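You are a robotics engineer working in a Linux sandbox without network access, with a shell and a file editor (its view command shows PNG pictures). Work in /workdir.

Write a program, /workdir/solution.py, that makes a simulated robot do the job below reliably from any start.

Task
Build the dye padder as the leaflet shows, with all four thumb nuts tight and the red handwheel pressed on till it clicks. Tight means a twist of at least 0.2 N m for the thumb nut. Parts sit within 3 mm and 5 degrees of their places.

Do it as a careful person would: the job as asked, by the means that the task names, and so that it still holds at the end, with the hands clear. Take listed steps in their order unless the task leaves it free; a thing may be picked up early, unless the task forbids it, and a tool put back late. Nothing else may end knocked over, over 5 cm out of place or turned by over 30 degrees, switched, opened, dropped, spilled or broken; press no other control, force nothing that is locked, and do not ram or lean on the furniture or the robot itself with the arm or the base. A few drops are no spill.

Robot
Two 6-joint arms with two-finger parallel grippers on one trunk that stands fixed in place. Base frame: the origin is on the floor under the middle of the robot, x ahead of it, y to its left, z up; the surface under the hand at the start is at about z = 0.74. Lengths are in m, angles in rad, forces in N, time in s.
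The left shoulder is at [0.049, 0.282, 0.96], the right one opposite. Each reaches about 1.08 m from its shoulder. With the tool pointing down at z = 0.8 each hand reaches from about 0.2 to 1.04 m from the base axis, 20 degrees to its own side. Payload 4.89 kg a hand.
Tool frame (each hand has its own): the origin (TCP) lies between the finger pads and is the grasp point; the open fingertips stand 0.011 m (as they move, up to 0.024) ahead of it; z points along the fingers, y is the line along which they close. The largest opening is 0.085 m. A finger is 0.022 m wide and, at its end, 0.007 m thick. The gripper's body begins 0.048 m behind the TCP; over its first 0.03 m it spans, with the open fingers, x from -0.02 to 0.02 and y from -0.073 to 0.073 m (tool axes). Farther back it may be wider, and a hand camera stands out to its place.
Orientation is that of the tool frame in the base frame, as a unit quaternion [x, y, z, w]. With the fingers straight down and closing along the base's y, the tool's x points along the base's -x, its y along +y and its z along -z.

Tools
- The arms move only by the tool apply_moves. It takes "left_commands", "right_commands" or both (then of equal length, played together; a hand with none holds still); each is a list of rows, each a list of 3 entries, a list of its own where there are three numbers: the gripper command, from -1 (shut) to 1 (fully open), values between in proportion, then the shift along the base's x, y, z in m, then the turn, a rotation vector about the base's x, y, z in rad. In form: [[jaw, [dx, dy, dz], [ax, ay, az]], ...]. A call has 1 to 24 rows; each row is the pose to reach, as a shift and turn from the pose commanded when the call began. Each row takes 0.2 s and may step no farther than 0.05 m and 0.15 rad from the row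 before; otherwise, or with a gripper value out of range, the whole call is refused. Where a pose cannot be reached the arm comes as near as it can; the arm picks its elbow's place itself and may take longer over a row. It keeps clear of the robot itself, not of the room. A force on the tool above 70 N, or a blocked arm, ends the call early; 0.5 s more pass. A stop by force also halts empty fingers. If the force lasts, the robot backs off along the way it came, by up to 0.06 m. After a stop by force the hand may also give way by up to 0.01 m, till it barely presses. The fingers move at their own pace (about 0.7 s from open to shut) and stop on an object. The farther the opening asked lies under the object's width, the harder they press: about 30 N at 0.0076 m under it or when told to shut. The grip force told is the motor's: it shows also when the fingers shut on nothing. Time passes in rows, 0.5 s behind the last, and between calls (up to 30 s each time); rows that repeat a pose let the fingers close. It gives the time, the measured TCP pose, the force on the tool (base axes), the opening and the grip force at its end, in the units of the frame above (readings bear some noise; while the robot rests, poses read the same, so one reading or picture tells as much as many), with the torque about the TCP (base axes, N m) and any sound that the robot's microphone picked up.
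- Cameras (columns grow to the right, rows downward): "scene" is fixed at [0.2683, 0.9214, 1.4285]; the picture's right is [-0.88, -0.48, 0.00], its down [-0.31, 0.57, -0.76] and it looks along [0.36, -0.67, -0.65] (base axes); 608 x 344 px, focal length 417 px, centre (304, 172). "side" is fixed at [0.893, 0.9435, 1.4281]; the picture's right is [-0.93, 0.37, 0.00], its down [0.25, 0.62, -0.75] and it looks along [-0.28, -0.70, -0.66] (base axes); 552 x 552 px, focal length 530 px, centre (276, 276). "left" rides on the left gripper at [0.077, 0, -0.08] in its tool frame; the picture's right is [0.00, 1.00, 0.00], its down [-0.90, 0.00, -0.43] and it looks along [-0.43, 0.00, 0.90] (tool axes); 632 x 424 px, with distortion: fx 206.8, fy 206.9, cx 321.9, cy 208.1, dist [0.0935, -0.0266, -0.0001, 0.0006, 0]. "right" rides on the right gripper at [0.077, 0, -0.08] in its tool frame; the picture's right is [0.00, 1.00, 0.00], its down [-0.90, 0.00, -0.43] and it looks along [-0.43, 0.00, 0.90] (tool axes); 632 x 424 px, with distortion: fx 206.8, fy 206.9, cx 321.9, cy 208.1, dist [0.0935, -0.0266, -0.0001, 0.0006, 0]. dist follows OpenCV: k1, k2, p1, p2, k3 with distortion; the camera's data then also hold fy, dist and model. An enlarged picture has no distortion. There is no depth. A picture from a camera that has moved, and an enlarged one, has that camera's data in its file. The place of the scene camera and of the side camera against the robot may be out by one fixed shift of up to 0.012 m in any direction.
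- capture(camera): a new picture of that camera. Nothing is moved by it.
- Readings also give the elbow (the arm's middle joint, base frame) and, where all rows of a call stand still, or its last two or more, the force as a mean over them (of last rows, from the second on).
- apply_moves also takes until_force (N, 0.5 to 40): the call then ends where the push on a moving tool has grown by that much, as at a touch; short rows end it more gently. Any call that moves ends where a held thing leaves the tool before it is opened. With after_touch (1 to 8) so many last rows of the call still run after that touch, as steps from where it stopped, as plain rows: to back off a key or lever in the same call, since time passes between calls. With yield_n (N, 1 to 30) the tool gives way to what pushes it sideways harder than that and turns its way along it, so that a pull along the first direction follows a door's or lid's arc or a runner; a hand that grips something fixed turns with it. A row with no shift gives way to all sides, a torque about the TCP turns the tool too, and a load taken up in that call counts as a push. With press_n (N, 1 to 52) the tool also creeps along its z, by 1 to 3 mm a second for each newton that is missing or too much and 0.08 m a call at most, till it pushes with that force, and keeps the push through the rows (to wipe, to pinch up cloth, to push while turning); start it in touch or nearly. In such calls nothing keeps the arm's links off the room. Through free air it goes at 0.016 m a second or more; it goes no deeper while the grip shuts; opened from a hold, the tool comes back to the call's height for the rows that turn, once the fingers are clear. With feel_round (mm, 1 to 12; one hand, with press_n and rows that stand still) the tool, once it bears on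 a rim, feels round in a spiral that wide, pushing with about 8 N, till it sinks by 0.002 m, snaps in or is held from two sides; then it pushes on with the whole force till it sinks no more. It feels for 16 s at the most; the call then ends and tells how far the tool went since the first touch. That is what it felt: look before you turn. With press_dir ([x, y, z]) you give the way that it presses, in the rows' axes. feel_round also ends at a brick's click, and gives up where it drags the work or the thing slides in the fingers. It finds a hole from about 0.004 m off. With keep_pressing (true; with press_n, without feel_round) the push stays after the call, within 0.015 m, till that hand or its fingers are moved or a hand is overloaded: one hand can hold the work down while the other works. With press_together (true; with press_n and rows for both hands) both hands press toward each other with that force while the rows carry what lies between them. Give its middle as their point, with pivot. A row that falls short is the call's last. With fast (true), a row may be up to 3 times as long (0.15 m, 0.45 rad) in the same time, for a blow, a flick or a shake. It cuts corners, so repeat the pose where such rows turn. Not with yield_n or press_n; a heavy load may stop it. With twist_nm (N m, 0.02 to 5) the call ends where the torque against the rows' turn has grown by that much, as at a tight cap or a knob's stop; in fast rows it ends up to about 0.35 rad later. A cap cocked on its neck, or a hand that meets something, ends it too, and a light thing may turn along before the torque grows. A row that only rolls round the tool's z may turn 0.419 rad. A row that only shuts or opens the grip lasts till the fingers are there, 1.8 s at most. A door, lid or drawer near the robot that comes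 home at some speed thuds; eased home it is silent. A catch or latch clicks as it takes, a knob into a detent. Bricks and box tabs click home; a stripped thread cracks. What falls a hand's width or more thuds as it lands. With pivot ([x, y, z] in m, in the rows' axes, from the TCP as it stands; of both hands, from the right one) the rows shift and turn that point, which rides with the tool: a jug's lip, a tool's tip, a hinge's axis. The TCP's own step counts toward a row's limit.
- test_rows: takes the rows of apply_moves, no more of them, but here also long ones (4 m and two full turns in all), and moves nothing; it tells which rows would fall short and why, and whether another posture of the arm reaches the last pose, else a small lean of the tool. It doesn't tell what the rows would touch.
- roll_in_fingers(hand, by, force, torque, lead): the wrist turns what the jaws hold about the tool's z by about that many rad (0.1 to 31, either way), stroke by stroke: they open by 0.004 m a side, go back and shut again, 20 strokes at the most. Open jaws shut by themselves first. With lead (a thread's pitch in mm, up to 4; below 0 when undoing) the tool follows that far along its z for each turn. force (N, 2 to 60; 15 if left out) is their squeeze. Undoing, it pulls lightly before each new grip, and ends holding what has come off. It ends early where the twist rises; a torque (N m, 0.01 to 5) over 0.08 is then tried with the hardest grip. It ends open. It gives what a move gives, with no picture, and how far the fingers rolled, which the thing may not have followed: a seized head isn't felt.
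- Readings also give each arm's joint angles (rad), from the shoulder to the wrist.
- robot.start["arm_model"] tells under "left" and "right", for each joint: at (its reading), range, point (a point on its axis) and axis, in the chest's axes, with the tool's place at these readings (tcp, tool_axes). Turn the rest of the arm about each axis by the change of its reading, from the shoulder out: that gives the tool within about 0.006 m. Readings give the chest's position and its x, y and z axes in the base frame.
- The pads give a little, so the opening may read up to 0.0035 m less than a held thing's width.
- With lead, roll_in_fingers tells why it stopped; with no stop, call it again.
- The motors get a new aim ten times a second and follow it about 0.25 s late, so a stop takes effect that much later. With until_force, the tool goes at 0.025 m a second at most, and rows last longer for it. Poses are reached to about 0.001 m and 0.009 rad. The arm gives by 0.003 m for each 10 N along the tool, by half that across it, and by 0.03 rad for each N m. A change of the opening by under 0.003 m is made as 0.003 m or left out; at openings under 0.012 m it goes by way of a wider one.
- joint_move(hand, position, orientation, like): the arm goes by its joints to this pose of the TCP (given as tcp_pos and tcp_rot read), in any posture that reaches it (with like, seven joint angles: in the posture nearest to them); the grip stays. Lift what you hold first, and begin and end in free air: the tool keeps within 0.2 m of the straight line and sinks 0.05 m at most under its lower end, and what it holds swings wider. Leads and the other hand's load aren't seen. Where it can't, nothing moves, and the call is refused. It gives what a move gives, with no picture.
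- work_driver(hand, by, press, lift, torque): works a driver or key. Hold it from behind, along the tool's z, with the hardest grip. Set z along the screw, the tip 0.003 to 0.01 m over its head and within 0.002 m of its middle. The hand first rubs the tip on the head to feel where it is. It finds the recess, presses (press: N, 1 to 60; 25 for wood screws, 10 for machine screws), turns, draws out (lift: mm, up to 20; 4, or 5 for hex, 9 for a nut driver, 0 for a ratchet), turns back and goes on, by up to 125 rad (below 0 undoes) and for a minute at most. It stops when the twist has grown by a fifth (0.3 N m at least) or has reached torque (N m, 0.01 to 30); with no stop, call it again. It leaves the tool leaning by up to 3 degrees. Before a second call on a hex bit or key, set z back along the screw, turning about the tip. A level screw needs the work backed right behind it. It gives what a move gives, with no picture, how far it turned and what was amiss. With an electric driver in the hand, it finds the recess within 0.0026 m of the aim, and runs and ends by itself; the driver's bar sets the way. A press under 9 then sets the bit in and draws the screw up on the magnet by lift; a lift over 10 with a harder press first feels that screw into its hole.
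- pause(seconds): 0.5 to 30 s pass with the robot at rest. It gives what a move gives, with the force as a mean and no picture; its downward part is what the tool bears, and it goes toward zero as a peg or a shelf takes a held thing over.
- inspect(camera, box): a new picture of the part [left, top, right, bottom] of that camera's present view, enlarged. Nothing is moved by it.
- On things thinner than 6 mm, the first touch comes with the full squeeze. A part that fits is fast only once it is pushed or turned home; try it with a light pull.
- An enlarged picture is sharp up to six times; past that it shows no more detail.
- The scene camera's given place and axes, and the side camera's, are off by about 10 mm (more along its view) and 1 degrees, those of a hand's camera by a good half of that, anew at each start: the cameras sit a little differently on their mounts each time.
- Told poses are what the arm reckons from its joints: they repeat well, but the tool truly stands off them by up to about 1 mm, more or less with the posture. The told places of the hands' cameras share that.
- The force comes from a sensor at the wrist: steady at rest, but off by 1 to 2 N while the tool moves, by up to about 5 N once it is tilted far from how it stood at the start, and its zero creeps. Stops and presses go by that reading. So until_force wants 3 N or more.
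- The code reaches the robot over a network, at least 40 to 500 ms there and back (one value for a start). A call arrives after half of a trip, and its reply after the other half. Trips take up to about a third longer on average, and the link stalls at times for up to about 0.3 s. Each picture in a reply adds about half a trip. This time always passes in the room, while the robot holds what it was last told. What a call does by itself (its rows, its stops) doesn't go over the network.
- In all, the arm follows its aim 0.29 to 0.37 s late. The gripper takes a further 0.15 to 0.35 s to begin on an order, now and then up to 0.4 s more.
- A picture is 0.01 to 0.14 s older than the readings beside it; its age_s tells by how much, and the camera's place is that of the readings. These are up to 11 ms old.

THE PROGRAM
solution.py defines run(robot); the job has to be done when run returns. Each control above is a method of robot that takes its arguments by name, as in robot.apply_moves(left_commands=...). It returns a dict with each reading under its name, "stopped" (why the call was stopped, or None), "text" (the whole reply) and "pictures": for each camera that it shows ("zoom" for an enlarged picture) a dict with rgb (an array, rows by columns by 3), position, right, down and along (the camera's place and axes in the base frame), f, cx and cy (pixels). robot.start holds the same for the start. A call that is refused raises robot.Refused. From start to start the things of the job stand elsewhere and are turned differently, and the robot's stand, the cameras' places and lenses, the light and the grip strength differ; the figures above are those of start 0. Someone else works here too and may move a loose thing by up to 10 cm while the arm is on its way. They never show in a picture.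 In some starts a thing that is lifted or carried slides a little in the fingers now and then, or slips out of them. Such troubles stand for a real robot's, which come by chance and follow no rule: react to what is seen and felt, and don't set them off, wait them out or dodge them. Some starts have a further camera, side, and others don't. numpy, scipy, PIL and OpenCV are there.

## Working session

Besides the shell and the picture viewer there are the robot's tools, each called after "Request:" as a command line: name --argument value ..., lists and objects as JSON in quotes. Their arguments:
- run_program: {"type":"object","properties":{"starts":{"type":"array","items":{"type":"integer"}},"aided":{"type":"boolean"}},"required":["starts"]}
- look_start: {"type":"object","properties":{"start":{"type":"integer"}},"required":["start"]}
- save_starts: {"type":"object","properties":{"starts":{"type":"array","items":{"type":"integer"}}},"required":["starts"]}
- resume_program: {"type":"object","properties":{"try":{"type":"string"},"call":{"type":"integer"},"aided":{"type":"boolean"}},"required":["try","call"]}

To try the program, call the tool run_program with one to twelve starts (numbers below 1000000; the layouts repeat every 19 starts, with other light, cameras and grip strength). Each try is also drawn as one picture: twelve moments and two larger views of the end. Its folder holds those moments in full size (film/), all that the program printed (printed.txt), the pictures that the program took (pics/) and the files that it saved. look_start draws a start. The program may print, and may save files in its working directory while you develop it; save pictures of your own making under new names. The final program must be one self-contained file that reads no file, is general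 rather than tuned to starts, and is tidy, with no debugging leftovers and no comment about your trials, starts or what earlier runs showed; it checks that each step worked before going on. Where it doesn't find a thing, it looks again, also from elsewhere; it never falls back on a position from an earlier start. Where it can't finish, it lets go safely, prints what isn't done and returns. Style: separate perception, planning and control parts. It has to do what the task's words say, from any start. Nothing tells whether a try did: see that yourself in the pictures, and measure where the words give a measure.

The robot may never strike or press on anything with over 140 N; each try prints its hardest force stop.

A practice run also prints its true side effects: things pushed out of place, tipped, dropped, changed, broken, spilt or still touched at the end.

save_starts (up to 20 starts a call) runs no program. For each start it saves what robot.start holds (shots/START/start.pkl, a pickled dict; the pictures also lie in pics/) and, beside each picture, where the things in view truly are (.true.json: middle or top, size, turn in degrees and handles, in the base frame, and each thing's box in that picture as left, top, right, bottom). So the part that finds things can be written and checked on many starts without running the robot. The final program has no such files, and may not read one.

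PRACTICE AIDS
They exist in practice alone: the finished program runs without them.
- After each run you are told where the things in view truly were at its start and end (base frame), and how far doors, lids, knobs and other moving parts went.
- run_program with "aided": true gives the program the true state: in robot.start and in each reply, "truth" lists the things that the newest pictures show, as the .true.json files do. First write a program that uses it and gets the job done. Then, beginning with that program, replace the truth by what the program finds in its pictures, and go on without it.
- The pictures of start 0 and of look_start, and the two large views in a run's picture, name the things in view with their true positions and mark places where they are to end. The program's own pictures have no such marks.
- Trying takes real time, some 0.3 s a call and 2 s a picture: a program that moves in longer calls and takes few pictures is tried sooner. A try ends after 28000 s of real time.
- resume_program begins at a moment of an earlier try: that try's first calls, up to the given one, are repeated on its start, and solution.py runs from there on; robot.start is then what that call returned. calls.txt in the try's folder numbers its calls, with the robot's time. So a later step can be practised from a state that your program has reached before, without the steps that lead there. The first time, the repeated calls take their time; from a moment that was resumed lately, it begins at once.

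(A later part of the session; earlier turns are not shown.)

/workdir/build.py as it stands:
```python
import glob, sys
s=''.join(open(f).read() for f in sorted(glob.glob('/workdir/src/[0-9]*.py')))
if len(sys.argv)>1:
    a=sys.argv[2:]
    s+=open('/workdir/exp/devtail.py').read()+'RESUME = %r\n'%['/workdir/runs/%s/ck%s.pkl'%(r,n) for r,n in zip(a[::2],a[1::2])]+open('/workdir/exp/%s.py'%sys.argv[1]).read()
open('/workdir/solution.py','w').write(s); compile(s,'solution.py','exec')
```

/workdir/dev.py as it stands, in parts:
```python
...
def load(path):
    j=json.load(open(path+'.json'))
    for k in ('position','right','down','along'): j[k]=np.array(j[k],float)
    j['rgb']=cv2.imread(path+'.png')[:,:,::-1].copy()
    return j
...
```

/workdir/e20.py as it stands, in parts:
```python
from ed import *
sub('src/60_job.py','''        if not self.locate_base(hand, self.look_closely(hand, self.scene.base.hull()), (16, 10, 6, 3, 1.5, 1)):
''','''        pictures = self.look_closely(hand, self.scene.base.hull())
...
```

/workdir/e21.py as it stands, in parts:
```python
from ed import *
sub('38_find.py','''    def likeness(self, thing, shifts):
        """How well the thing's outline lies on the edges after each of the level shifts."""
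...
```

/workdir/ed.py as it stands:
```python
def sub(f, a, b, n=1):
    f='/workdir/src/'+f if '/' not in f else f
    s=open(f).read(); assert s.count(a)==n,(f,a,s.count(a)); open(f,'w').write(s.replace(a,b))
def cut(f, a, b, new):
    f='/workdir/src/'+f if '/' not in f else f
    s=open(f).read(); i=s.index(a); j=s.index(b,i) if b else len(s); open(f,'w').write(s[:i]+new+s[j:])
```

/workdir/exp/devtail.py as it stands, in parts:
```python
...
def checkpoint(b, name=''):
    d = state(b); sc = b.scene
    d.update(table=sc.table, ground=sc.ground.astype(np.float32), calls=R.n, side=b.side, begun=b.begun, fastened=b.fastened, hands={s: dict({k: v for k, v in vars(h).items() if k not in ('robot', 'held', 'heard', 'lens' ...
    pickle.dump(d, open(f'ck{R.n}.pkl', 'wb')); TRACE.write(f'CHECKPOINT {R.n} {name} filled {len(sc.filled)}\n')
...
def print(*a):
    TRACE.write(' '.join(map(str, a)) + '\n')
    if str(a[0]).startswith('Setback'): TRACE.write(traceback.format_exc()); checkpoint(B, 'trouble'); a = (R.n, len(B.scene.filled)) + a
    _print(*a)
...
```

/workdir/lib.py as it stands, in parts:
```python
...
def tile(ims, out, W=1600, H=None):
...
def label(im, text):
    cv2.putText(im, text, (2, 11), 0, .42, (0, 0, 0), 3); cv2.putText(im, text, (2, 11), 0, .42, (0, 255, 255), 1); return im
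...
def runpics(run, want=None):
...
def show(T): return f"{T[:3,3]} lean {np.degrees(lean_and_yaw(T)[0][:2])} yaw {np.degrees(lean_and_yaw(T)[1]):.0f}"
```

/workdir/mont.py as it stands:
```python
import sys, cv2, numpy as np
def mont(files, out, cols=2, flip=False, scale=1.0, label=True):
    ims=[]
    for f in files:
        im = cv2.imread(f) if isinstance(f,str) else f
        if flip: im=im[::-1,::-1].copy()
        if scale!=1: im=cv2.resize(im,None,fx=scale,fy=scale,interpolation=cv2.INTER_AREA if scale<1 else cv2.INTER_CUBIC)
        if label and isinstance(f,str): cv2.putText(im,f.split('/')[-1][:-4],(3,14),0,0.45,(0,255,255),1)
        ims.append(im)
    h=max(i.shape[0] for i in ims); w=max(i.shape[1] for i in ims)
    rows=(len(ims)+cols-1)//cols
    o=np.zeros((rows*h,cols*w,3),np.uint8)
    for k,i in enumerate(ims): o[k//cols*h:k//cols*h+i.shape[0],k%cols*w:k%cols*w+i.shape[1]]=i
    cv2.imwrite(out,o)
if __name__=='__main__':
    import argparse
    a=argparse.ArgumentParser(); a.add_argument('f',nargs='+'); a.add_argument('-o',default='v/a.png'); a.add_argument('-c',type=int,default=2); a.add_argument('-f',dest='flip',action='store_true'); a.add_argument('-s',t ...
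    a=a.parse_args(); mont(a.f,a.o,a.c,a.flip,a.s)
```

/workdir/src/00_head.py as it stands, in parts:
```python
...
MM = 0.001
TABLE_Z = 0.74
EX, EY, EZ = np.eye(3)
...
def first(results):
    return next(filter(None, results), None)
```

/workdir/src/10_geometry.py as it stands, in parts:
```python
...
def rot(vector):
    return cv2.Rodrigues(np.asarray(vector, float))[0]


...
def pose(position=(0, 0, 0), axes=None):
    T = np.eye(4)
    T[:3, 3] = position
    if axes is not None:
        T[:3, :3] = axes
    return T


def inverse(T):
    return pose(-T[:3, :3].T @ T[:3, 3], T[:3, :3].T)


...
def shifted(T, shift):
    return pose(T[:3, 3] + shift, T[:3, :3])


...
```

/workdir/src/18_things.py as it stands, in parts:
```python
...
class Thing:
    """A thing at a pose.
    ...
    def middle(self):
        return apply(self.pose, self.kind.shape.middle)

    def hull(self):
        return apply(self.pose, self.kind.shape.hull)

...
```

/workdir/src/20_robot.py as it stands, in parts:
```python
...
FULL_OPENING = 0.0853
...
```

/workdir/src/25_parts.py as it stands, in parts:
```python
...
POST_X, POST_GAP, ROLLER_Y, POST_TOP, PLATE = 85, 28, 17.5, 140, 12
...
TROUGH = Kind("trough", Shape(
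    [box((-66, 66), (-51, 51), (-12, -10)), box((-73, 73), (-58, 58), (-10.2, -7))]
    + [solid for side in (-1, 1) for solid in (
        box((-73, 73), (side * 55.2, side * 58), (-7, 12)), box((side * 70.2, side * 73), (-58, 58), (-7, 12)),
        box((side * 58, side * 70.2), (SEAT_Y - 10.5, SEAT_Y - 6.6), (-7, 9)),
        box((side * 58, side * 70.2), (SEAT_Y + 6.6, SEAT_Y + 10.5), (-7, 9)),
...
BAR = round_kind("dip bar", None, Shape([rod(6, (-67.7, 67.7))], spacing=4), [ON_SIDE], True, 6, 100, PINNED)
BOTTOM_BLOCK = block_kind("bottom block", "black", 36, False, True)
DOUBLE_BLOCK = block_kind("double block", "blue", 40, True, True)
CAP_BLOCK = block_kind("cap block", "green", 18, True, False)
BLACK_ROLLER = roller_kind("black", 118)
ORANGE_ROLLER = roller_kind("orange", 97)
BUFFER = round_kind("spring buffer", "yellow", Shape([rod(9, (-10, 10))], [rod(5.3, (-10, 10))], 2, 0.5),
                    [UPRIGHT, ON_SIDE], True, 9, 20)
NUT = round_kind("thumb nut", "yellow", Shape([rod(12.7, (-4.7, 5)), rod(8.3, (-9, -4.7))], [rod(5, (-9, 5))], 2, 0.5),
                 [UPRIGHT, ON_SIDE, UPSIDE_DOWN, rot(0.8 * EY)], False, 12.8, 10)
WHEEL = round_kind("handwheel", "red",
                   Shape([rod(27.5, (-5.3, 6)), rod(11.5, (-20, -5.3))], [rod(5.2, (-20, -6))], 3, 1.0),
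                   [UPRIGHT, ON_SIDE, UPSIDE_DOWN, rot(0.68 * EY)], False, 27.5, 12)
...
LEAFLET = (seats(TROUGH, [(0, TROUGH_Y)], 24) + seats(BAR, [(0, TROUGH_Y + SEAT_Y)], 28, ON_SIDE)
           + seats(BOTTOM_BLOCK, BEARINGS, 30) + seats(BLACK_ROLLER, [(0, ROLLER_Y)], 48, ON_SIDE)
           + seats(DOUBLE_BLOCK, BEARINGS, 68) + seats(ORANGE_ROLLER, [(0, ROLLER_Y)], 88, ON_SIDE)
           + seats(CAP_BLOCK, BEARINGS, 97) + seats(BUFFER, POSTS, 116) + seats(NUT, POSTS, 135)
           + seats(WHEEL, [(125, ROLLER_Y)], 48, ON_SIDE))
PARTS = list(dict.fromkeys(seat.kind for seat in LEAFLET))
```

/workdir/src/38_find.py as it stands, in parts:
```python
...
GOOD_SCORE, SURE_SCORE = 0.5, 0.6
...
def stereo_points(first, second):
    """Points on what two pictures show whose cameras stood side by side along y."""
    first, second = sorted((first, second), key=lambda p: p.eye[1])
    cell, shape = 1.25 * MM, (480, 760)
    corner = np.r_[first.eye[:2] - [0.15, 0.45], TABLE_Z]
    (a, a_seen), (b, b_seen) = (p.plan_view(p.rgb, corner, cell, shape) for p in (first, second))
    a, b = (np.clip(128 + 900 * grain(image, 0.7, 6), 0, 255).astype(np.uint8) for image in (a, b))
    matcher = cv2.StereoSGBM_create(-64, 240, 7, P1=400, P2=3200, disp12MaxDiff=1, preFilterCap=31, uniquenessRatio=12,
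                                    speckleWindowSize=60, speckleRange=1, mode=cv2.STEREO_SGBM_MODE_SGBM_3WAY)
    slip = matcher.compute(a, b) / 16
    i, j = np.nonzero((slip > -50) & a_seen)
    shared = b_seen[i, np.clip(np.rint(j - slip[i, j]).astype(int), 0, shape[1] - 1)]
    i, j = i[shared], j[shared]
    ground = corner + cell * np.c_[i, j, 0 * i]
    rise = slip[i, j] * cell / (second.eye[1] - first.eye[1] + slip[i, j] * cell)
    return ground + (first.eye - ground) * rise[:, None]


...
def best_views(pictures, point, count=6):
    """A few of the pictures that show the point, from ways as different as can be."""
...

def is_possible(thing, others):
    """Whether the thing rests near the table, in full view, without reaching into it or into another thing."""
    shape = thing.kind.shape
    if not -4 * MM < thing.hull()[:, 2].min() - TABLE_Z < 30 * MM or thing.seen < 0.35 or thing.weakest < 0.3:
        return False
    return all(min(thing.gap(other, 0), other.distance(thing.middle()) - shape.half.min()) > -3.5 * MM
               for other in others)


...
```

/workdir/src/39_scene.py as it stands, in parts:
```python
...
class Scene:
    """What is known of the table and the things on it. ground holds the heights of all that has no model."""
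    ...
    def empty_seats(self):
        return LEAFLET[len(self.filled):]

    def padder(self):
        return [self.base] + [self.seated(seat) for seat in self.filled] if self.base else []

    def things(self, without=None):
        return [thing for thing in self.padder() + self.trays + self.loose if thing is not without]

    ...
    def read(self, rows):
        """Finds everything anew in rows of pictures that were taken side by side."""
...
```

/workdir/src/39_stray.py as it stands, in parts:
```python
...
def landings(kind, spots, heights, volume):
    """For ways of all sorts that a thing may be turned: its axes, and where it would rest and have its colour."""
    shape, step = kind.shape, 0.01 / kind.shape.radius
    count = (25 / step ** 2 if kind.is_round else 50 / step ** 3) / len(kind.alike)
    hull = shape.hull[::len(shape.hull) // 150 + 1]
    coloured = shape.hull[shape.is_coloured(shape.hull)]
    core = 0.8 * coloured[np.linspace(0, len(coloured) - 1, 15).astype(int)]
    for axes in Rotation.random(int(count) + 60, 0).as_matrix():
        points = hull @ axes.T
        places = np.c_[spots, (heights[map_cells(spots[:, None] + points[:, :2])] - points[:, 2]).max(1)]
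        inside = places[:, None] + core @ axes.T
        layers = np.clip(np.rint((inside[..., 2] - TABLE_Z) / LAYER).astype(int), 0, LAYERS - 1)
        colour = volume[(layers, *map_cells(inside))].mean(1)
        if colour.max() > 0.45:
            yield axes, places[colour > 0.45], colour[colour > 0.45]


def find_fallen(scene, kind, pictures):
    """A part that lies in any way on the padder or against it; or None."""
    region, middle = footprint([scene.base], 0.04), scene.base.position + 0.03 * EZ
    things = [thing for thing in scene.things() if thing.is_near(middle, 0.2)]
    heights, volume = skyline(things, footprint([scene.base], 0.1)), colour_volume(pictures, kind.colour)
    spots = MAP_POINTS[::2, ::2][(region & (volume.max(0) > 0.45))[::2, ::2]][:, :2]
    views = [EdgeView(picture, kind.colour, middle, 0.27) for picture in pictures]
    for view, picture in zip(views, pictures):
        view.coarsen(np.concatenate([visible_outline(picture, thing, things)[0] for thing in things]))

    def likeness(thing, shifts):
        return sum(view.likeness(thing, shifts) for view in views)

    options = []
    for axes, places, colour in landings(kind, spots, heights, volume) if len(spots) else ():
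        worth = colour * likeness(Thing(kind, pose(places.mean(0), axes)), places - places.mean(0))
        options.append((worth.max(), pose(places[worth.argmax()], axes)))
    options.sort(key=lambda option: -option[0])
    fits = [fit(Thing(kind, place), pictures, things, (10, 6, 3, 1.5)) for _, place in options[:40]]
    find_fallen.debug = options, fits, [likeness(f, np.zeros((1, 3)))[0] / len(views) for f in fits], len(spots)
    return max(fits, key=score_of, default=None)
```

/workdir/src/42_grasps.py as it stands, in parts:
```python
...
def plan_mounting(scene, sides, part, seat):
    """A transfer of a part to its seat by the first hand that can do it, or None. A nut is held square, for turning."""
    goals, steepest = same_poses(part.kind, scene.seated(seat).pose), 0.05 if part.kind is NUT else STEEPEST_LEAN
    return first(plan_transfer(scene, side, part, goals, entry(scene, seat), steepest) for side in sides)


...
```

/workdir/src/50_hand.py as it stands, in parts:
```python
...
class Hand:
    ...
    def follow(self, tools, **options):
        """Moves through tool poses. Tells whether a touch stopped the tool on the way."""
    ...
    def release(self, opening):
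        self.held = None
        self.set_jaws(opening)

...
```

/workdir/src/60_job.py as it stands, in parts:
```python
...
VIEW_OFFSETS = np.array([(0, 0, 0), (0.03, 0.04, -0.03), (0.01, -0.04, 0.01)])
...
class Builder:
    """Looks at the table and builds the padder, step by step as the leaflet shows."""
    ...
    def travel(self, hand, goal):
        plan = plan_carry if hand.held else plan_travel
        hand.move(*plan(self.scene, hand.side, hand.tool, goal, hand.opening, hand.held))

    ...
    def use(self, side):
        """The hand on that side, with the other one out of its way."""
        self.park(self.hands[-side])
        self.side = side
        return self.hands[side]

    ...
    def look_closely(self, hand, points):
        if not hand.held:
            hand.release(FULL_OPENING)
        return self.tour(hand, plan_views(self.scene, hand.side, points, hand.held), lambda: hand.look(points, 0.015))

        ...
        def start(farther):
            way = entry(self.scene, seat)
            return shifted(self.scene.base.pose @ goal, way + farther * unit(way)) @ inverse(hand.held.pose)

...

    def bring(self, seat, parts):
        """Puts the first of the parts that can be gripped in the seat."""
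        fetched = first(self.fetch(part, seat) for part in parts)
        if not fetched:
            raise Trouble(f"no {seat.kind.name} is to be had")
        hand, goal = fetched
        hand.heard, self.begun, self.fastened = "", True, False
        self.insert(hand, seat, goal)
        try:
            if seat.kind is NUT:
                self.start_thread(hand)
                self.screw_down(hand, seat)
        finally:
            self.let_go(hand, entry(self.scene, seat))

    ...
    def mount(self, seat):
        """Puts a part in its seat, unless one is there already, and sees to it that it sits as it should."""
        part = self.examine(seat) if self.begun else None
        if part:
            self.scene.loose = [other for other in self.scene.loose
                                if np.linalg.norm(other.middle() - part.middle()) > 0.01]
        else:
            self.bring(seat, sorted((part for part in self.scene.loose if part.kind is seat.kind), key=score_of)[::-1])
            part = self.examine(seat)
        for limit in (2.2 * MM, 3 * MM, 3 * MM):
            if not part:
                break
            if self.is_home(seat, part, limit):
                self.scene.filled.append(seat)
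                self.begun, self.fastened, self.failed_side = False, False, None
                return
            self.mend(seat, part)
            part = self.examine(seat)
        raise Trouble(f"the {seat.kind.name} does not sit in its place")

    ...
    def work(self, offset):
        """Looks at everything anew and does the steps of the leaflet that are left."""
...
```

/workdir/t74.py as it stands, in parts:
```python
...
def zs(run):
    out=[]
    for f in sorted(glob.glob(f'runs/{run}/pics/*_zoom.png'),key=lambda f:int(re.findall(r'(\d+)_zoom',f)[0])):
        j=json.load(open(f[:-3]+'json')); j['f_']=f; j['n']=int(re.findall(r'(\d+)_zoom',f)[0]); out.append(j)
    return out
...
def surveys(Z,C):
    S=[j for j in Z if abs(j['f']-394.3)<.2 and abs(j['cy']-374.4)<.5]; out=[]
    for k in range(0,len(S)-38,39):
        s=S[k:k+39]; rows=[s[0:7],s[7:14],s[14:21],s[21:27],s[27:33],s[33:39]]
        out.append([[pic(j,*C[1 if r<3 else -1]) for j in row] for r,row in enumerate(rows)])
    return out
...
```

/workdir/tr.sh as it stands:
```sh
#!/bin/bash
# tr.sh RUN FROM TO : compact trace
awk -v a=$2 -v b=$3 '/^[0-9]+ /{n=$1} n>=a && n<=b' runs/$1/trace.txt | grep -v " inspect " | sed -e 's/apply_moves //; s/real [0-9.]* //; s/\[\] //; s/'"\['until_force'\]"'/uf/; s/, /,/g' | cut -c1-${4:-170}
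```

```bash
cd /workdir && cat > e22.py <<'E'
from ed import *
sub('38_find.py','''def is_possible(thing, others):
    """Whether the thing rests near the table, in full view, without reaching into it or into another thing."""
    shape = thing.kind.shape
    if not -4 * MM < thing.hull()[:, 2].min() - TABLE_Z < 30 * MM or thing.seen < 0.35 or thing.weakest < 0.3:
''','''def is_possible(thing, others, highest=0.03):
    """Whether the thing rests that near the table, in full view, without reaching into it or into another thing."""
    shape = thing.kind.shape
    if not -4 * MM < thing.hull()[:, 2].min() - TABLE_Z < highest or thing.seen < 0.35 or thing.weakest < 0.3:
''')
cut('39_stray.py','''    find_fallen.debug''',None,'''    fits = [part for part in fits if part.score > SURE_SCORE and is_possible(part, things, POST_TOP * MM)]
    return max(fits, key=score_of, default=None)
''')
sub('60_job.py','''    def bring(self, seat, parts):
''','''    def supply(self, kind):
        """The loose parts of a kind, best first. Where one is missing, it is sought on the padder."""
        parts = sorted((part for part in self.scene.loose if part.kind is kind), key=score_of)[::-1]
        if len(parts) >= sum(seat.kind is kind for seat in self.scene.empty_seats()):
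            return parts
        pictures = [picture for side in (self.side, -self.side)
                    for picture in self.look_closely(self.use(side), self.scene.base.hull())]
        fallen = find_fallen(self.scene, kind, pictures)
        self.scene.loose += fallen
        return fallen + parts

    def bring(self, seat, parts):
''')
sub('60_job.py','''sorted((part for part in self.scene.loose if part.kind is seat.kind), key=score_of)[::-1])
            part''','''self.supply(seat.kind))
            part''')
sub('39_stray.py','''    """A part that lies in any way on the padder or against it; or None."""''','''    """A part that lies in any way on the padder or against it, as a list of one or none."""''')
sub('39_stray.py','''    return max(fits, key=score_of, default=None)
''','''    return sorted(fits, key=score_of)[-1:]
''')
E
python e22.py; cat > exp/m4.py <<'E'
class Dropped(Exception): pass
class Enough(Exception): pass
def truths(word):
    T = R.last.get('truth') or []; T = T.get('things', []) if isinstance(T, dict) else T
    return [(np.round(np.multiply(t['centre'], 1000)).astype(int).tolist()) for t in T if word in t['name'] and np.linalg.norm(np.subtract(t['centre'], B.scene.base.position)[:2]) < 0.2]
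_ff = find_fallen
def find_fallen(scene, kind, pictures):
    t0 = time.time(); r = _ff(scene, kind, pictures); checkpoint(B, 'fallen')
    w = {'bottom block': 'bottom', 'double block': 'double', 'cap block': 'cap'}.get(kind.name, kind.name)
    print(R.n, kind.name, 'FOUND', [(round(float(p.score), 2), np.round(p.middle() * 1000).astype(int).tolist()) for p in r], 'true', [t for t in truths(w) if not any(np.linalg.norm(np.subtract(t, x.middle() * 1000)) < 6 for x in scene.things())])
    return r
def main(b):
    rng = np.random.default_rng(int(1e4 * abs(sum(R.start['left_tcp_pos']) + sum(R.start['right_tcp_pos']))) + int(R.start['pictures']['left']['rgb'].sum()) % 1000)
    todo = {k for k in (BAR, BOTTOM_BLOCK, BLACK_ROLLER, DOUBLE_BLOCK, ORANGE_ROLLER, CAP_BLOCK) if rng.random() < 0.7} | {BUFFER, NUT}
    _insert, _mount = Builder.insert, Builder.mount
    def insert(self, hand, seat, goal):
        if seat.kind in todo:
            todo.remove(seat.kind); local = inverse(self.scene.base.pose) @ goal; long = seat.kind.shape.radius > 0.06
            spot = np.r_[rng.uniform(-1, 1) * (0.01 if long else 0.06), rng.uniform(-0.05, 0.04), local[2, 3]]
            place = self.scene.base.pose @ pose(spot, rot(rng.uniform(-0.2, 0.2) * EZ) @ local[:3, :3])
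            self.travel(hand, shifted(place, (TABLE_Z + 0.16 - Thing(seat.kind, place).hull()[:, 2].min()) * EZ) @ inverse(hand.held.pose))
            hand.release(min(hand.opening + 0.02, FULL_OPENING)); hand.follow([hand.tool] * 5); raise Dropped
        if seat.kind is NUT: print(R.n, 'nut in hand'); raise Enough
        return _insert(self, hand, seat, goal)
    def mount(self, seat):
        while True:
            try: _mount(self, seat); break
            except Dropped: pass
        if seat.kind is BUFFER:
            self.scene.filled = LEAFLET[:14]; mount(self, LEAFLET[14])
    Builder.insert, Builder.mount = insert, mount
    fails = []
    while fails.count(len(b.scene.filled)) < 3:
        try: b.work(VIEW_OFFSETS[len(fails) % 3]); break
        except Enough: break
        except b.mishaps as e: print(f'Setback: {e}'); fails.append(len(b.scene.filled)); b.failed_side = b.side
E
cat > t76.py <<'E'
from t74 import *
Z=zs('029_start480'); C=pickle.load(open('cal029_480.pkl','rb')); S=surveys(Z,C)
s=S[3]; sc=Scene(); sc.filled=LEAFLET[:3]; sc.read(s)
P=best_views([p for r in s for p in r],sc.base.position+0.03*EZ,6)
for k in (BAR,BLACK_ROLLER,DOUBLE_BLOCK,ORANGE_ROLLER,CAP_BLOCK,BUFFER,NUT,WHEEL,TROUGH,BOTTOM_BLOCK):
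    t=time.time(); f=find_fallen(sc,k,P); print(k.name,round(time.time()-t),[(x.score,x.position*1000) for x in f],flush=True)
sc.loose+=f; t=plan_mounting(sc,(1,-1),f[0],LEAFLET[3]); print(t and (t.cost,t.side,show(t.pick)))
E
python t76.py; python build.py m4
```

```text
dip bar 18 []
black roller 20 []
double block 1 []
orange roller 15 []
cap block 1 []
spring buffer 4 []
thumb nut 5 []
handwheel 1 []
trough 446 []
bottom block 15 [(np.float64(0.7169384673930289), array([441.34, 194.51, 784.02]))]
(np.float64(1.1132792918310692), 1, '[0.44 0.2  0.82] lean [-10.1  -10.25] yaw -54')
```

```bash
cd /workdir && python - <<'E'
from ed import *
sub('39_stray.py','Rotation.random(int(count) + 60, 0)','Rotation.random(int(np.clip(count, 100, 5000)), 0)')
E
python build.py m4; python -c "
from lib import *
for k in PARTS:
    s=0.01/k.shape.radius; print(k.name,round(k.shape.radius*1000),int((25/s**2 if k.is_round else 50/s**3)/len(k.alike)),len(k.shape.hull))"
```

```text
trough 94 41536 420
dip bar 68 581 24
bottom block 45 2252 250
black roller 121 3680 110
double block 46 1190 276
orange roller 101 1276 110
cap block 42 1856 226
spring buffer 16 32 88
thumb nut 20 100 134
handwheel 44 478 150
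```

Request:
run_program --starts '[0,2,5,7,11,16]' --aided true

```text
start 0: the program ran to its end; ended at 1975 s after 1049 calls; force stops 0; side effects: padder nut3 is still touched; picture: runs/030_start0/film.png
truly, at the start (base frame, m): padder base middle [0.585, 0.237, 0.81], turned 58.0 degrees; dye trough middle [0.829, 0.609, 0.759], turned 177.0 degrees; dip bar middle [0.746, 0.461, 0.754], turned 90.0 degrees; bottom bearing block middle [0.791, 0.095, 0.75], turned -91.0 degrees; bottom bearing block middle [0.666, -0.198, 0.766], turned -144.0 degrees; double bearing block middle [0.755, -0.04, 0.768], turned -113.0 degrees; double bearing block middle [0.768, -0.089, 0.768], turned -90.0 degrees; cap bearing block middle [0.768, -0.139, 0.757], turned -90.0 degrees; cap bearing block middle [0.768, -0.189, 0.757], turned -90.0 degrees; black roller middle [0.638, 0.54, 0.77], turned -180.0 degrees; orange roller middle [0.571, 0.55, 0.77], turned -180.0 degrees; spring buffer middle [0.723, 0.061, 0.758], turned 73.0 degrees; spring buffer middle [0.558, 0.06, 0.758], turned 127.0 degrees; spring buffer middle [0.627, 0.049, 0.758], turned -85.0 degrees; spring buffer middle [0.78, 0.009, 0.758], turned -158.0 degrees; thumb nut middle [0.552, -0.036, 0.755], turned 74.0 degrees
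truly, at the end (base frame, m): padder base middle [0.435, 0.184, 0.81], turned 46.0 degrees; dye trough middle [0.44, 0.179, 0.764], turned 46.0 degrees; dip bar middle [0.46, 0.157, 0.768], turned -44.0 degrees; bottom bearing block middle [0.482, 0.257, 0.77], turned -134.0 degrees; bottom bearing block middle [0.364, 0.135, 0.77], turned 46.0 degrees; double bearing block middle [0.364, 0.134, 0.808], turned 46.0 degrees; double bearing block middle [0.481, 0.257, 0.808], turned 46.0 degrees; cap bearing block middle [0.481, 0.257, 0.837], turned -134.0 degrees; cap bearing block middle [0.364, 0.134, 0.837], turned 46.0 degrees; black roller middle [0.43, 0.204, 0.788], turned -44.0 degrees; orange roller middle [0.422, 0.196, 0.828], turned 136.0 degrees; spring buffer middle [0.383, 0.115, 0.856], turned 88.0 degrees; spring buffer middle [0.425, 0.075, 0.761], turned -155.0 degrees; spring buffer middle [0.627, 0.049, 0.758], turned -85.0 degrees; spring buffer middle [0.78, 0.009, 0.758], turned -158.0 degrees; thumb nut middle [0.552, -0.036, 0.755], turned 74.0 degrees
218 dip bar FOUND [(0.69, [442, 169, 764])] true [[444, 165, 762]]
360 4 MENDED
409 double block FOUND [(0.84, [572, 144, 750])] true [[573, 144, 750]]
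515 orange roller FOUND [(0.83, [451, 163, 809])] true [[451, 162, 809]]
584 cap block FOUND [(0.83, [508, 84, 750])] true [[509, 84, 750]]
717 8 MENDED
793 spring buffer FOUND [(0.74, [461, 137, 778])] true [[462, 137, 778]]
823 10 STRAIGHTENED
827 10 STRAIGHTENED
829 10 STRAIGHTENED
832 10 STRAIGHTENED
836 10 STRAIGHTENED
839 10 STRAIGHTENED
856 10 Setback: the spring buffer does not sit in its place
1017 thumb nut FOUND [(0.6, [453, 125, 772])] true []
1049 nut in hand
filled 14 calls 1049 robot 1975 real 3697

start 2: the program ran to its end; ended at 1992 s after 1121 calls; force stops 0; side effects: padder nut3 is still touched; picture: runs/030_start2/film.png
truly, at the start (base frame, m): padder base middle [0.586, 0.287, 0.81], turned 127.0 degrees; dye trough middle [0.778, 0.677, 0.76], turned -179.0 degrees; dip bar middle [0.746, 0.511, 0.754], turned 90.0 degrees; bottom bearing block middle [0.768, 0.105, 0.766], turned -90.0 degrees; bottom bearing block middle [0.768, 0.055, 0.766], turned -90.0 degrees; double bearing block middle [0.768, 0.005, 0.768], turned -90.0 degrees; double bearing block middle [0.768, -0.045, 0.768], turned -90.0 degrees; cap bearing block middle [0.768, -0.095, 0.757], turned -90.0 degrees; cap bearing block middle [0.689, -0.184, 0.75], turned -86.0 degrees; black roller middle [0.639, 0.589, 0.77], turned -180.0 degrees; orange roller middle [0.572, 0.6, 0.77], turned -180.0 degrees; spring buffer middle [0.65, -0.067, 0.758], turned -144.0 degrees; spring buffer middle [0.602, 0.078, 0.758], turned -117.0 degrees; spring buffer middle [0.534, -0.001, 0.749], turned 91.0 degrees; spring buffer middle [0.704, -0.051, 0.758], turned -173.0 degrees; thumb nut middle [0.668, 0.085, 0.755], turned -90.0 degrees
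truly, at the end (base frame, m): padder base middle [0.423, 0.198, 0.81], turned -150.0 degrees; dye trough middle [0.421, 0.204, 0.764], turned -150.0 degrees; dip bar middle [0.406, 0.229, 0.768], turned 120.0 degrees; bottom bearing block middle [0.506, 0.224, 0.77], turned -150.0 degrees; bottom bearing block middle [0.358, 0.141, 0.77], turned -150.0 degrees; double bearing block middle [0.506, 0.225, 0.808], turned 30.0 degrees; double bearing block middle [0.358, 0.141, 0.808], turned 30.0 degrees; cap bearing block middle [0.358, 0.141, 0.837], turned -150.0 degrees; cap bearing block middle [0.506, 0.225, 0.837], turned 29.0 degrees; black roller middle [0.424, 0.178, 0.788], turned -60.0 degrees; orange roller middle [0.433, 0.183, 0.828], turned 120.0 degrees; spring buffer middle [0.65, -0.067, 0.758], turned -144.0 degrees; spring buffer middle [0.492, 0.249, 0.856], turned -147.0 degrees; spring buffer middle [0.534, -0.001, 0.749], turned 91.0 degrees; spring buffer middle [0.704, -0.051, 0.758], turned -173.0 degrees; thumb nut middle [0.668, 0.085, 0.755], turned -90.0 degrees
149 0 Setback: the trough slipped out of the fingers
316 dip bar FOUND [] true [[430, 192, 762]]
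316 1 Setback: no dip bar is to be had
538 5 Setback: the double block slipped out of the fingers
740 orange roller FOUND [(0.74, [423, 186, 833])] true [[422, 186, 833]]
845 cap block FOUND [(0.68, [391, 232, 785])] true [[390, 232, 785]]
983 spring buffer FOUND [(0.75, [388, 288, 748])] true [[387, 289, 749]]
1047 thumb nut FOUND [] true []
1088 thumb nut FOUND [(0.76, [391, 239, 778])] true []
1121 nut in hand
filled 14 calls 1121 robot 1992 real 3333

start 5: the program ran to its end; ended at 1677 s after 980 calls; force stops 0; side effects: padder nut1 is still touched; picture: runs/030_start5/film.png
truly, at the start (base frame, m): padder base middle [0.721, 0.337, 0.81], turned -174.0 degrees; dye trough middle [0.783, 0.626, 0.76], turned -89.0 degrees; dip bar middle [0.738, 0.509, 0.754], turned 89.0 degrees; bottom bearing block middle [0.768, 0.105, 0.766], turned -90.0 degrees; bottom bearing block middle [0.768, 0.055, 0.766], turned -90.0 degrees; double bearing block middle [0.768, 0.005, 0.768], turned -90.0 degrees; double bearing block middle [0.794, -0.096, 0.768], turned 164.0 degrees; cap bearing block middle [0.684, -0.095, 0.757], turned -96.0 degrees; cap bearing block middle [0.731, -0.172, 0.755], turned 17.0 degrees; black roller middle [0.633, 0.59, 0.77], turned 179.0 degrees; orange roller middle [0.566, 0.602, 0.77], turned 179.0 degrees; spring buffer middle [0.581, -0.047, 0.758], turned 166.0 degrees; spring buffer middle [0.602, 0.091, 0.758], turned -176.0 degrees; spring buffer middle [0.693, 0.142, 0.749], turned 1.0 degrees; spring buffer middle [0.531, -0.005, 0.749], turned 92.0 degrees; thumb nut middle [0.697, 0.064, 0.755], turned 42.0 degrees
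truly, at the end (base frame, m): padder base middle [0.433, 0.19, 0.81], turned -140.0 degrees; dye trough middle [0.429, 0.195, 0.764], turned -139.0 degrees; dip bar middle [0.41, 0.219, 0.768], turned -49.0 degrees; bottom bearing block middle [0.51, 0.232, 0.77], turned -140.0 degrees; bottom bearing block middle [0.38, 0.121, 0.77], turned -140.0 degrees; double bearing block middle [0.51, 0.231, 0.808], turned -140.0 degrees; double bearing block middle [0.38, 0.122, 0.808], turned 40.0 degrees; cap bearing block middle [0.51, 0.231, 0.837], turned -139.0 degrees; cap bearing block middle [0.379, 0.122, 0.837], turned 40.0 degrees; black roller middle [0.436, 0.169, 0.788], turned 130.0 degrees; orange roller middle [0.445, 0.177, 0.828], turned 130.0 degrees; spring buffer middle [0.581, -0.047, 0.758], turned 166.0 degrees; spring buffer middle [0.456, 0.237, 0.765], turned -140.0 degrees; spring buffer middle [0.492, 0.253, 0.856], turned 29.0 degrees; spring buffer middle [0.531, -0.005, 0.749], turned 92.0 degrees; thumb nut middle [0.697, 0.064, 0.755], turned 42.0 degrees
216 dip bar FOUND [(0.77, [424, 184, 773])] true [[423, 185, 772]]
287 bottom block FOUND [(0.7, [468, 215, 784])] true [[467, 216, 783]]
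428 double block FOUND [] true [[510, 57, 750]]
479 double block FOUND [] true [[510, 57, 750]]
479 6 Setback: no double block is to be had
633 orange roller FOUND [(0.81, [448, 179, 835])] true [[447, 180, 835]]
761 spring buffer FOUND [] true [[456, 237, 765]]
785 10 Setback: the spring buffer has turned in the fingers
890 spring buffer FOUND [(0.75, [504, 210, 854])] true [[456, 237, 765], [503, 211, 853]]
962 thumb nut FOUND [(0.63, [431, 202, 767])] true []
980 nut in hand
filled 14 calls 980 robot 1677 real 2901

start 7: the program ran to its end; ended at 1388 s after 783 calls; force stops 0; side effects: padder nut2 on the floor; padder nut3 is still touched; picture: runs/030_start7/film.png
truly, at the start (base frame, m): padder base middle [0.595, 0.257, 0.81], turned -33.0 degrees; dye trough middle [0.77, 0.663, 0.76], turned -165.0 degrees; dip bar middle [0.696, 0.461, 0.754], turned 90.0 degrees; bottom bearing block middle [0.718, 0.055, 0.766], turned -90.0 degrees; bottom bearing block middle [0.718, 0.005, 0.766], turned -90.0 degrees; double bearing block middle [0.718, -0.045, 0.768], turned -90.0 degrees; double bearing block middle [0.63, -0.078, 0.768], turned -176.0 degrees; cap bearing block middle [0.718, -0.145, 0.757], turned -90.0 degrees; cap bearing block middle [0.718, -0.195, 0.757], turned -90.0 degrees; black roller middle [0.589, 0.539, 0.77], turned 180.0 degrees; orange roller middle [0.522, 0.55, 0.77], turned -180.0 degrees; spring buffer middle [0.528, 0.092, 0.749], turned 6.0 degrees; spring buffer middle [0.477, 0.01, 0.749], turned -85.0 degrees; spring buffer middle [0.523, -0.096, 0.758], turned 79.0 degrees; spring buffer middle [0.474, -0.112, 0.749], turned -84.0 degrees; thumb nut middle [0.598, 0.065, 0.755],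 turned 127.0 degrees
truly, at the end (base frame, m): padder base middle [0.418, 0.191, 0.81], turned 57.0 degrees; dye trough middle [0.423, 0.188, 0.764], turned 57.0 degrees; dip bar middle [0.447, 0.17, 0.768], turned 147.0 degrees; bottom bearing block middle [0.357, 0.128, 0.77], turned -123.0 degrees; bottom bearing block middle [0.449, 0.271, 0.77], turned -123.0 degrees; double bearing block middle [0.357, 0.128, 0.808], turned 57.0 degrees; double bearing block middle [0.45, 0.272, 0.808], turned -123.0 degrees; cap bearing block middle [0.45, 0.272, 0.837], turned -123.0 degrees; cap bearing block middle [0.357, 0.129, 0.837], turned -123.0 degrees; black roller middle [0.409, 0.21, 0.788], turned -33.0 degrees; orange roller middle [0.404, 0.2, 0.828], turned 147.0 degrees; spring buffer middle [0.38, 0.113, 0.856], turned -123.0 degrees; spring buffer middle [0.477, 0.01, 0.749], turned -85.0 degrees; spring buffer middle [0.523, -0.096, 0.758], turned 79.0 degrees; spring buffer middle [0.474, -0.112, 0.749], turned -84.0 degrees; thumb nut middle [0.598, 0.065, 0.755], turned 127.0 degrees
209 dip bar FOUND [(0.73, [405, 182, 772])] true [[405, 183, 773]]
349 black roller FOUND [(0.68, [409, 218, 794])] true [[410, 218, 795]]
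421 double block FOUND [(0.77, [433, 126, 785])] true [[433, 127, 785]]
699 spring buffer FOUND [(0.76, [460, 82, 748])] true [[460, 82, 749]]
771 thumb nut FOUND [] true []
783 nut in hand
filled 14 calls 783 robot 1388 real 2468

start 11: the program ran to its end; ended at 632 s after 338 calls; force stops 0; side effects: padder dip is still touched; picture: runs/030_start11/film.png
truly, at the start (base frame, m): padder base middle [0.699, 0.279, 0.81], turned -108.0 degrees; dye trough middle [0.86, 0.665, 0.76], turned 1.0 degrees; dip bar middle [0.836, 0.504, 0.754], turned 86.0 degrees; bottom bearing block middle [0.812, 0.11, 0.766], turned -128.0 degrees; bottom bearing block middle [0.727, -0.029, 0.766], turned 176.0 degrees; double bearing block middle [0.789, -0.089, 0.768], turned -178.0 degrees; double bearing block middle [0.883, -0.04, 0.768], turned -98.0 degrees; cap bearing block middle [0.868, -0.095, 0.757], turned -90.0 degrees; cap bearing block middle [0.868, -0.145, 0.757], turned -90.0 degrees; black roller middle [0.734, 0.59, 0.77], turned 176.0 degrees; orange roller middle [0.668, 0.604, 0.77], turned 176.0 degrees; spring buffer middle [0.639, -0.067, 0.75], turned 7.0 degrees; spring buffer middle [0.634, 0.111, 0.749], turned 91.0 degrees; spring buffer middle [0.89, 0.049, 0.758], turned 15.0 degrees; spring buffer middle [0.689, -0.02, 0.758], turned -136.0 degrees; thumb nut middle [0.641, 0.034, 0.75], turned -80.0 degrees
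truly, at the end (base frame, m): padder base middle [0.513, 0.186, 0.81], turned 153.0 degrees; dye trough middle [0.516, 0.192, 0.764], turned 153.0 degrees; dip bar middle [0.528, 0.218, 0.911], turned 61.0 degrees; bottom bearing block middle [0.812, 0.11, 0.766], turned -128.0 degrees; bottom bearing block middle [0.727, -0.029, 0.766], turned 176.0 degrees; double bearing block middle [0.789, -0.089, 0.768], turned -178.0 degrees; double bearing block middle [0.883, -0.04, 0.768], turned -98.0 degrees; cap bearing block middle [0.868, -0.095, 0.757], turned -90.0 degrees; cap bearing block middle [0.868, -0.145, 0.757], turned -90.0 degrees; black roller middle [0.734, 0.59, 0.77], turned 176.0 degrees; orange roller middle [0.668, 0.605, 0.77], turned 176.0 degrees; spring buffer middle [0.639, -0.067, 0.75], turned 7.0 degrees; spring buffer middle [0.634, 0.111, 0.749], turned 91.0 degrees; spring buffer middle [0.89, 0.049, 0.758], turned 15.0 degrees; spring buffer middle [0.689, -0.02, 0.758], turned -136.0 degrees; thumb nut middle [0.641, 0.034, 0.75], turned -80.0 degrees
229 dip bar FOUND [] true [[529, 192, 772]]
229 1 Setback: no dip bar is to be had
338 1 Setback: the dip bar has slid too far in the fingers
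338 1 Setback: there is no place to lay the dip bar down
filled 1 calls 338 robot 630 real 973

start 16: the program ran to its end; ended at 1702 s after 919 calls; force stops 0; side effects: padder nut1 is still touched; picture: runs/030_start16/film.png
truly, at the start (base frame, m): padder base middle [0.532, 0.145, 0.81], turned 132.0 degrees; dye trough middle [0.746, 0.561, 0.76], turned 87.0 degrees; dip bar middle [0.7, 0.343, 0.754], turned 90.0 degrees; bottom bearing block middle [0.607, -0.16, 0.766], turned -84.0 degrees; bottom bearing block middle [0.726, -0.094, 0.766], turned -95.0 degrees; double bearing block middle [0.722, -0.144, 0.768], turned -95.0 degrees; double bearing block middle [0.717, -0.194, 0.768], turned -95.0 degrees; cap bearing block middle [0.713, -0.244, 0.757], turned -95.0 degrees; cap bearing block middle [0.725, -0.314, 0.756], turned 46.0 degrees; black roller middle [0.593, 0.423, 0.77], turned 180.0 degrees; orange roller middle [0.526, 0.433, 0.77], turned 180.0 degrees; spring buffer middle [0.572, -0.266, 0.758], turned 125.0 degrees; spring buffer middle [0.502, -0.189, 0.758], turned 143.0 degrees; spring buffer middle [0.578, -0.075, 0.758], turned -118.0 degrees; spring buffer middle [0.77, -0.046, 0.758], turned 171.0 degrees; thumb nut middle [0.647, -0.054, 0.755], turned 103.0 degrees
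truly, at the end (base frame, m): padder base middle [0.532, 0.145, 0.81], turned 132.0 degrees; dye trough middle [0.537, 0.149, 0.764], turned 132.0 degrees; dip bar middle [0.558, 0.17, 0.768], turned 42.0 degrees; bottom bearing block middle [0.576, 0.07, 0.77], turned -48.0 degrees; bottom bearing block middle [0.462, 0.195, 0.77], turned -48.0 degrees; double bearing block middle [0.462, 0.196, 0.808], turned 132.0 degrees; double bearing block middle [0.577, 0.07, 0.808], turned -49.0 degrees; cap bearing block middle [0.463, 0.196, 0.837], turned -48.0 degrees; cap bearing block middle [0.577, 0.071, 0.837], turned 132.0 degrees; black roller middle [0.512, 0.141, 0.788], turned 42.0 degrees; orange roller middle [0.519, 0.134, 0.828], turned 42.0 degrees; spring buffer middle [0.597, 0.089, 0.856], turned 69.0 degrees; spring buffer middle [0.502, -0.189, 0.758], turned 143.0 degrees; spring buffer middle [0.578, -0.075, 0.758], turned -118.0 degrees; spring buffer middle [0.77, -0.046, 0.758], turned 171.0 degrees; thumb nut middle [0.647, -0.054, 0.755], turned 103.0 degrees
187 dip bar FOUND [(0.81, [530, 150, 771])] true [[529, 149, 772]]
257 bottom block FOUND [(0.78, [513, 76, 784])] true [[512, 75, 784]]
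434 double block FOUND [] true [[425, 31, 750]]
483 double block FOUND [] true [[425, 31, 750]]
483 6 Setback: no double block is to be had
640 7 MENDED
687 cap block FOUND [(0.75, [532, 214, 783])] true [[532, 213, 784]]
835 spring buffer FOUND [(0.75, [584, 165, 777])] true [[584, 164, 777]]
906 thumb nut FOUND [] true []
919 nut in hand
filled 14 calls 919 robot 1701 real 2744
```

```bash
cd /workdir; cat f.sh; ls runs/030_start11 runs/030_start2 | tr '\n' ' '; ./f.sh 030_start11 308 340 190; grep FOUND runs/030_start11/trace.txt | cut -c1-100;  grep -o "dip bar [0-9.]* ([0-9 -]*)" runs/030_start11/trace.txt
```

```text
#!/bin/bash
./tr.sh $1 $2 $3 ${4:-130} | grep -v "^  File\|^    \|Traceback\|run_path\|CHECKP\|^$\|^During" | sed -e "s/\['press_n','feel_round','press_dir'\]/FR/; s/t=[0-9.]* //"
runs/030_start11: calls.txt ck114.pkl ck156.pkl ck188.pkl ck229.pkl ck309.pkl ck338.pkl film film.png lens.pkl pics pics.pkl printed.txt solution.py trace.txt  runs/030_start2: calls.txt ck1034.pkl ck1047.pkl ck1088.pkl ck114.pkl ck136.pkl ck149.pkl ck229.pkl ck273.pkl ck316.pkl ck396.pkl ck438.pkl ck470.pkl ck501.pkl ck525.pkl ck538.pkl ck618.pkl ck667.pkl ck698.pkl ck740.pkl ck770.pkl ck845.pkl ck912.pkl ck941.pkl ck983.pkl film film.png lens.pkl pics pics.pkl printed.txt solution.py trace.txt 308 right 10 F[-0.3,0.1,-1.2] M[0.0,-0.07,-0.05] w0.0853 g0.1 p[0.8074,0.1388,1.0569]  
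FOUND base 0.69 (512 186 740); thumb nut 0.89 (638 34 751); spring buffer 0.89 (633 112 748); handwheel 0.88 (692 -120 766); bottom block 0.87 (812 110 765); thumb nut 0.86 (708 81 756); dou
310 right 23 F[0.0,0.6,-0.9] M[-0.06,0.02,0.0] w0.0853 g0.1 p[0.3103,-0.6794,1.1006]  
311 left 12 F[-0.1,0.0,0.0] M[-0.01,0.0,0.02] w0.0853 g0.0 p[0.5044,0.3155,0.8728]  
313 left 4 F[0.0,0.2,-0.6] M[-0.02,0.01,0.01] w0.0853 g0.1 p[0.5201,0.2059,0.8696]  
315 left 10 F[-0.6,0.5,-0.5] M[-0.07,-0.07,0.04] w0.0853 g0.0 p[0.6305,0.2071,0.8732]  
  refit_base base 0.86 seen 0.34 moved [ 0.2  0.2 -0.4 -0.2  0.2 -0.4]
SEATED 1 none
317 left 13 F[-0.1,0.0,-0.6] M[-0.01,-0.02,0.02] w0.0853 g0.2 p[0.6261,0.2494,0.8815]  
319 left 4 F[-0.1,-0.1,-0.5] M[0.0,0.0,0.02] w0.0853 g0.1 p[0.5172,0.2259,0.8786]  
321 left 4 F[-0.6,0.2,-0.3] M[-0.02,-0.07,0.01] w0.0853 g0.1 p[0.5257,0.115,0.8815]  
  refit_base base 0.76 seen 0.56 moved [-0.2 -0.1 -0.4  0.5 -1.1  0.3]
SEATED 1 none
323 left 12 F[-0.4,-0.3,-0.4] M[0.03,-0.06,0.02] w0.0853 g0.1 p[0.5096,0.2918,0.868]  
325 left 4 F[0.1,0.4,-0.9] M[-0.07,0.05,0.02] w0.0853 g0.1 p[0.52,0.181,0.8654]  
327 left 10 F[-0.3,0.7,0.2] M[-0.11,-0.02,0.01] w0.0853 g0.1 p[0.631,0.1765,0.8684]  
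  refind dip bar 0.60 seen 0.92 moved [ 0.  -0.6  0.  -0.  -0.  -6.3]
  refind dip bar 0.60 seen 0.92 moved [-0.1 -0.1 -0.  -0.  -0.  -1.8]
329 left 1 F[0.1,0.7,-0.1] M[-0.12,0.02,0.01] w0.0205 g0.1 p[0.631,0.1765,0.8684]  
330 left 18 F[-0.4,0.2,-0.4] M[-0.05,-0.06,0.02] w0.0205 g0.1 p[0.5394,0.1861,0.822]  
331 left 14 uf F[0.1,0.0,-0.4] M[0.01,0.01,0.03] w0.0205 g0.1 p[0.5396,0.1856,0.7825]  
332 left 1 F[0.1,0.3,-0.5] M[-0.03,0.03,0.03] w0.0115 g39.0 p[0.5396,0.1856,0.7824]  
333 left 2 F[0.1,-0.1,-0.5] M[0.01,0.03,0.03] w0.0115 g38.5 p[0.5396,0.1856,0.7824]  
334 left 6 F[-0.5,-0.2,-1.3] M[0.01,-0.06,0.0] w0.0115 g38.5 p[0.5395,0.1856,0.8218]  
335 left 8 F[-0.3,-0.3,-0.7] M[0.03,-0.05,0.02] w0.0115 g38.6 p[0.5386,0.2113,0.9211]  
  held dip bar 0.55 seen 0.69 moved [-0.1 -0.1  0.   8.3 16.   1. ]
  search dip bar 0.91 seen 0.76 moved [  -0.2   -0.1    9.3  -70.6 -135.7   -1.1]
  refit_base base 0.83 seen 0.56 moved [ 0.4  0.2  0.3 -0.2 -0.2 -0.2]
Setback: the dip bar has slid too far in the fingers
Setback: there is no place to lay the dip bar down
filled 1 calls 338 robot 630 real 973
FOUND base 0.77 (699 279 740); trough 0.87 (860 666 760); handwheel 0.86 (692 -120 766); cap block 0
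229 dip bar FOUND [] true [[529, 192, 772]]
FOUND base 0.69 (512 186 740); thumb nut 0.89 (638 34 751); spring buffer 0.89 (633 112 748); handwh
dip bar 0.70 (836 510 753)
dip bar 0.62 (529 193 763)
```

```bash
cd /workdir && cat > t77.py <<'E'
from lib import *
ims=[]
for run,lo,hi in (('030_start11',216,229),('030_start11',310,338),('030_start2',302,316),('030_start5',748,761),('030_start16',892,906),('030_start2',1033,1047)):
    P=runpics(run,lambda d:lo<=d['call']<=hi)
    for p in P[-6:]: ims.append(label(p.rgb[:,:,::-1].copy(),f'{run[4:]} {p.call}'))
tile(ims,'v/a.png',W=1950,H=214)
E
python t77.py
```

```text
(no output)
```

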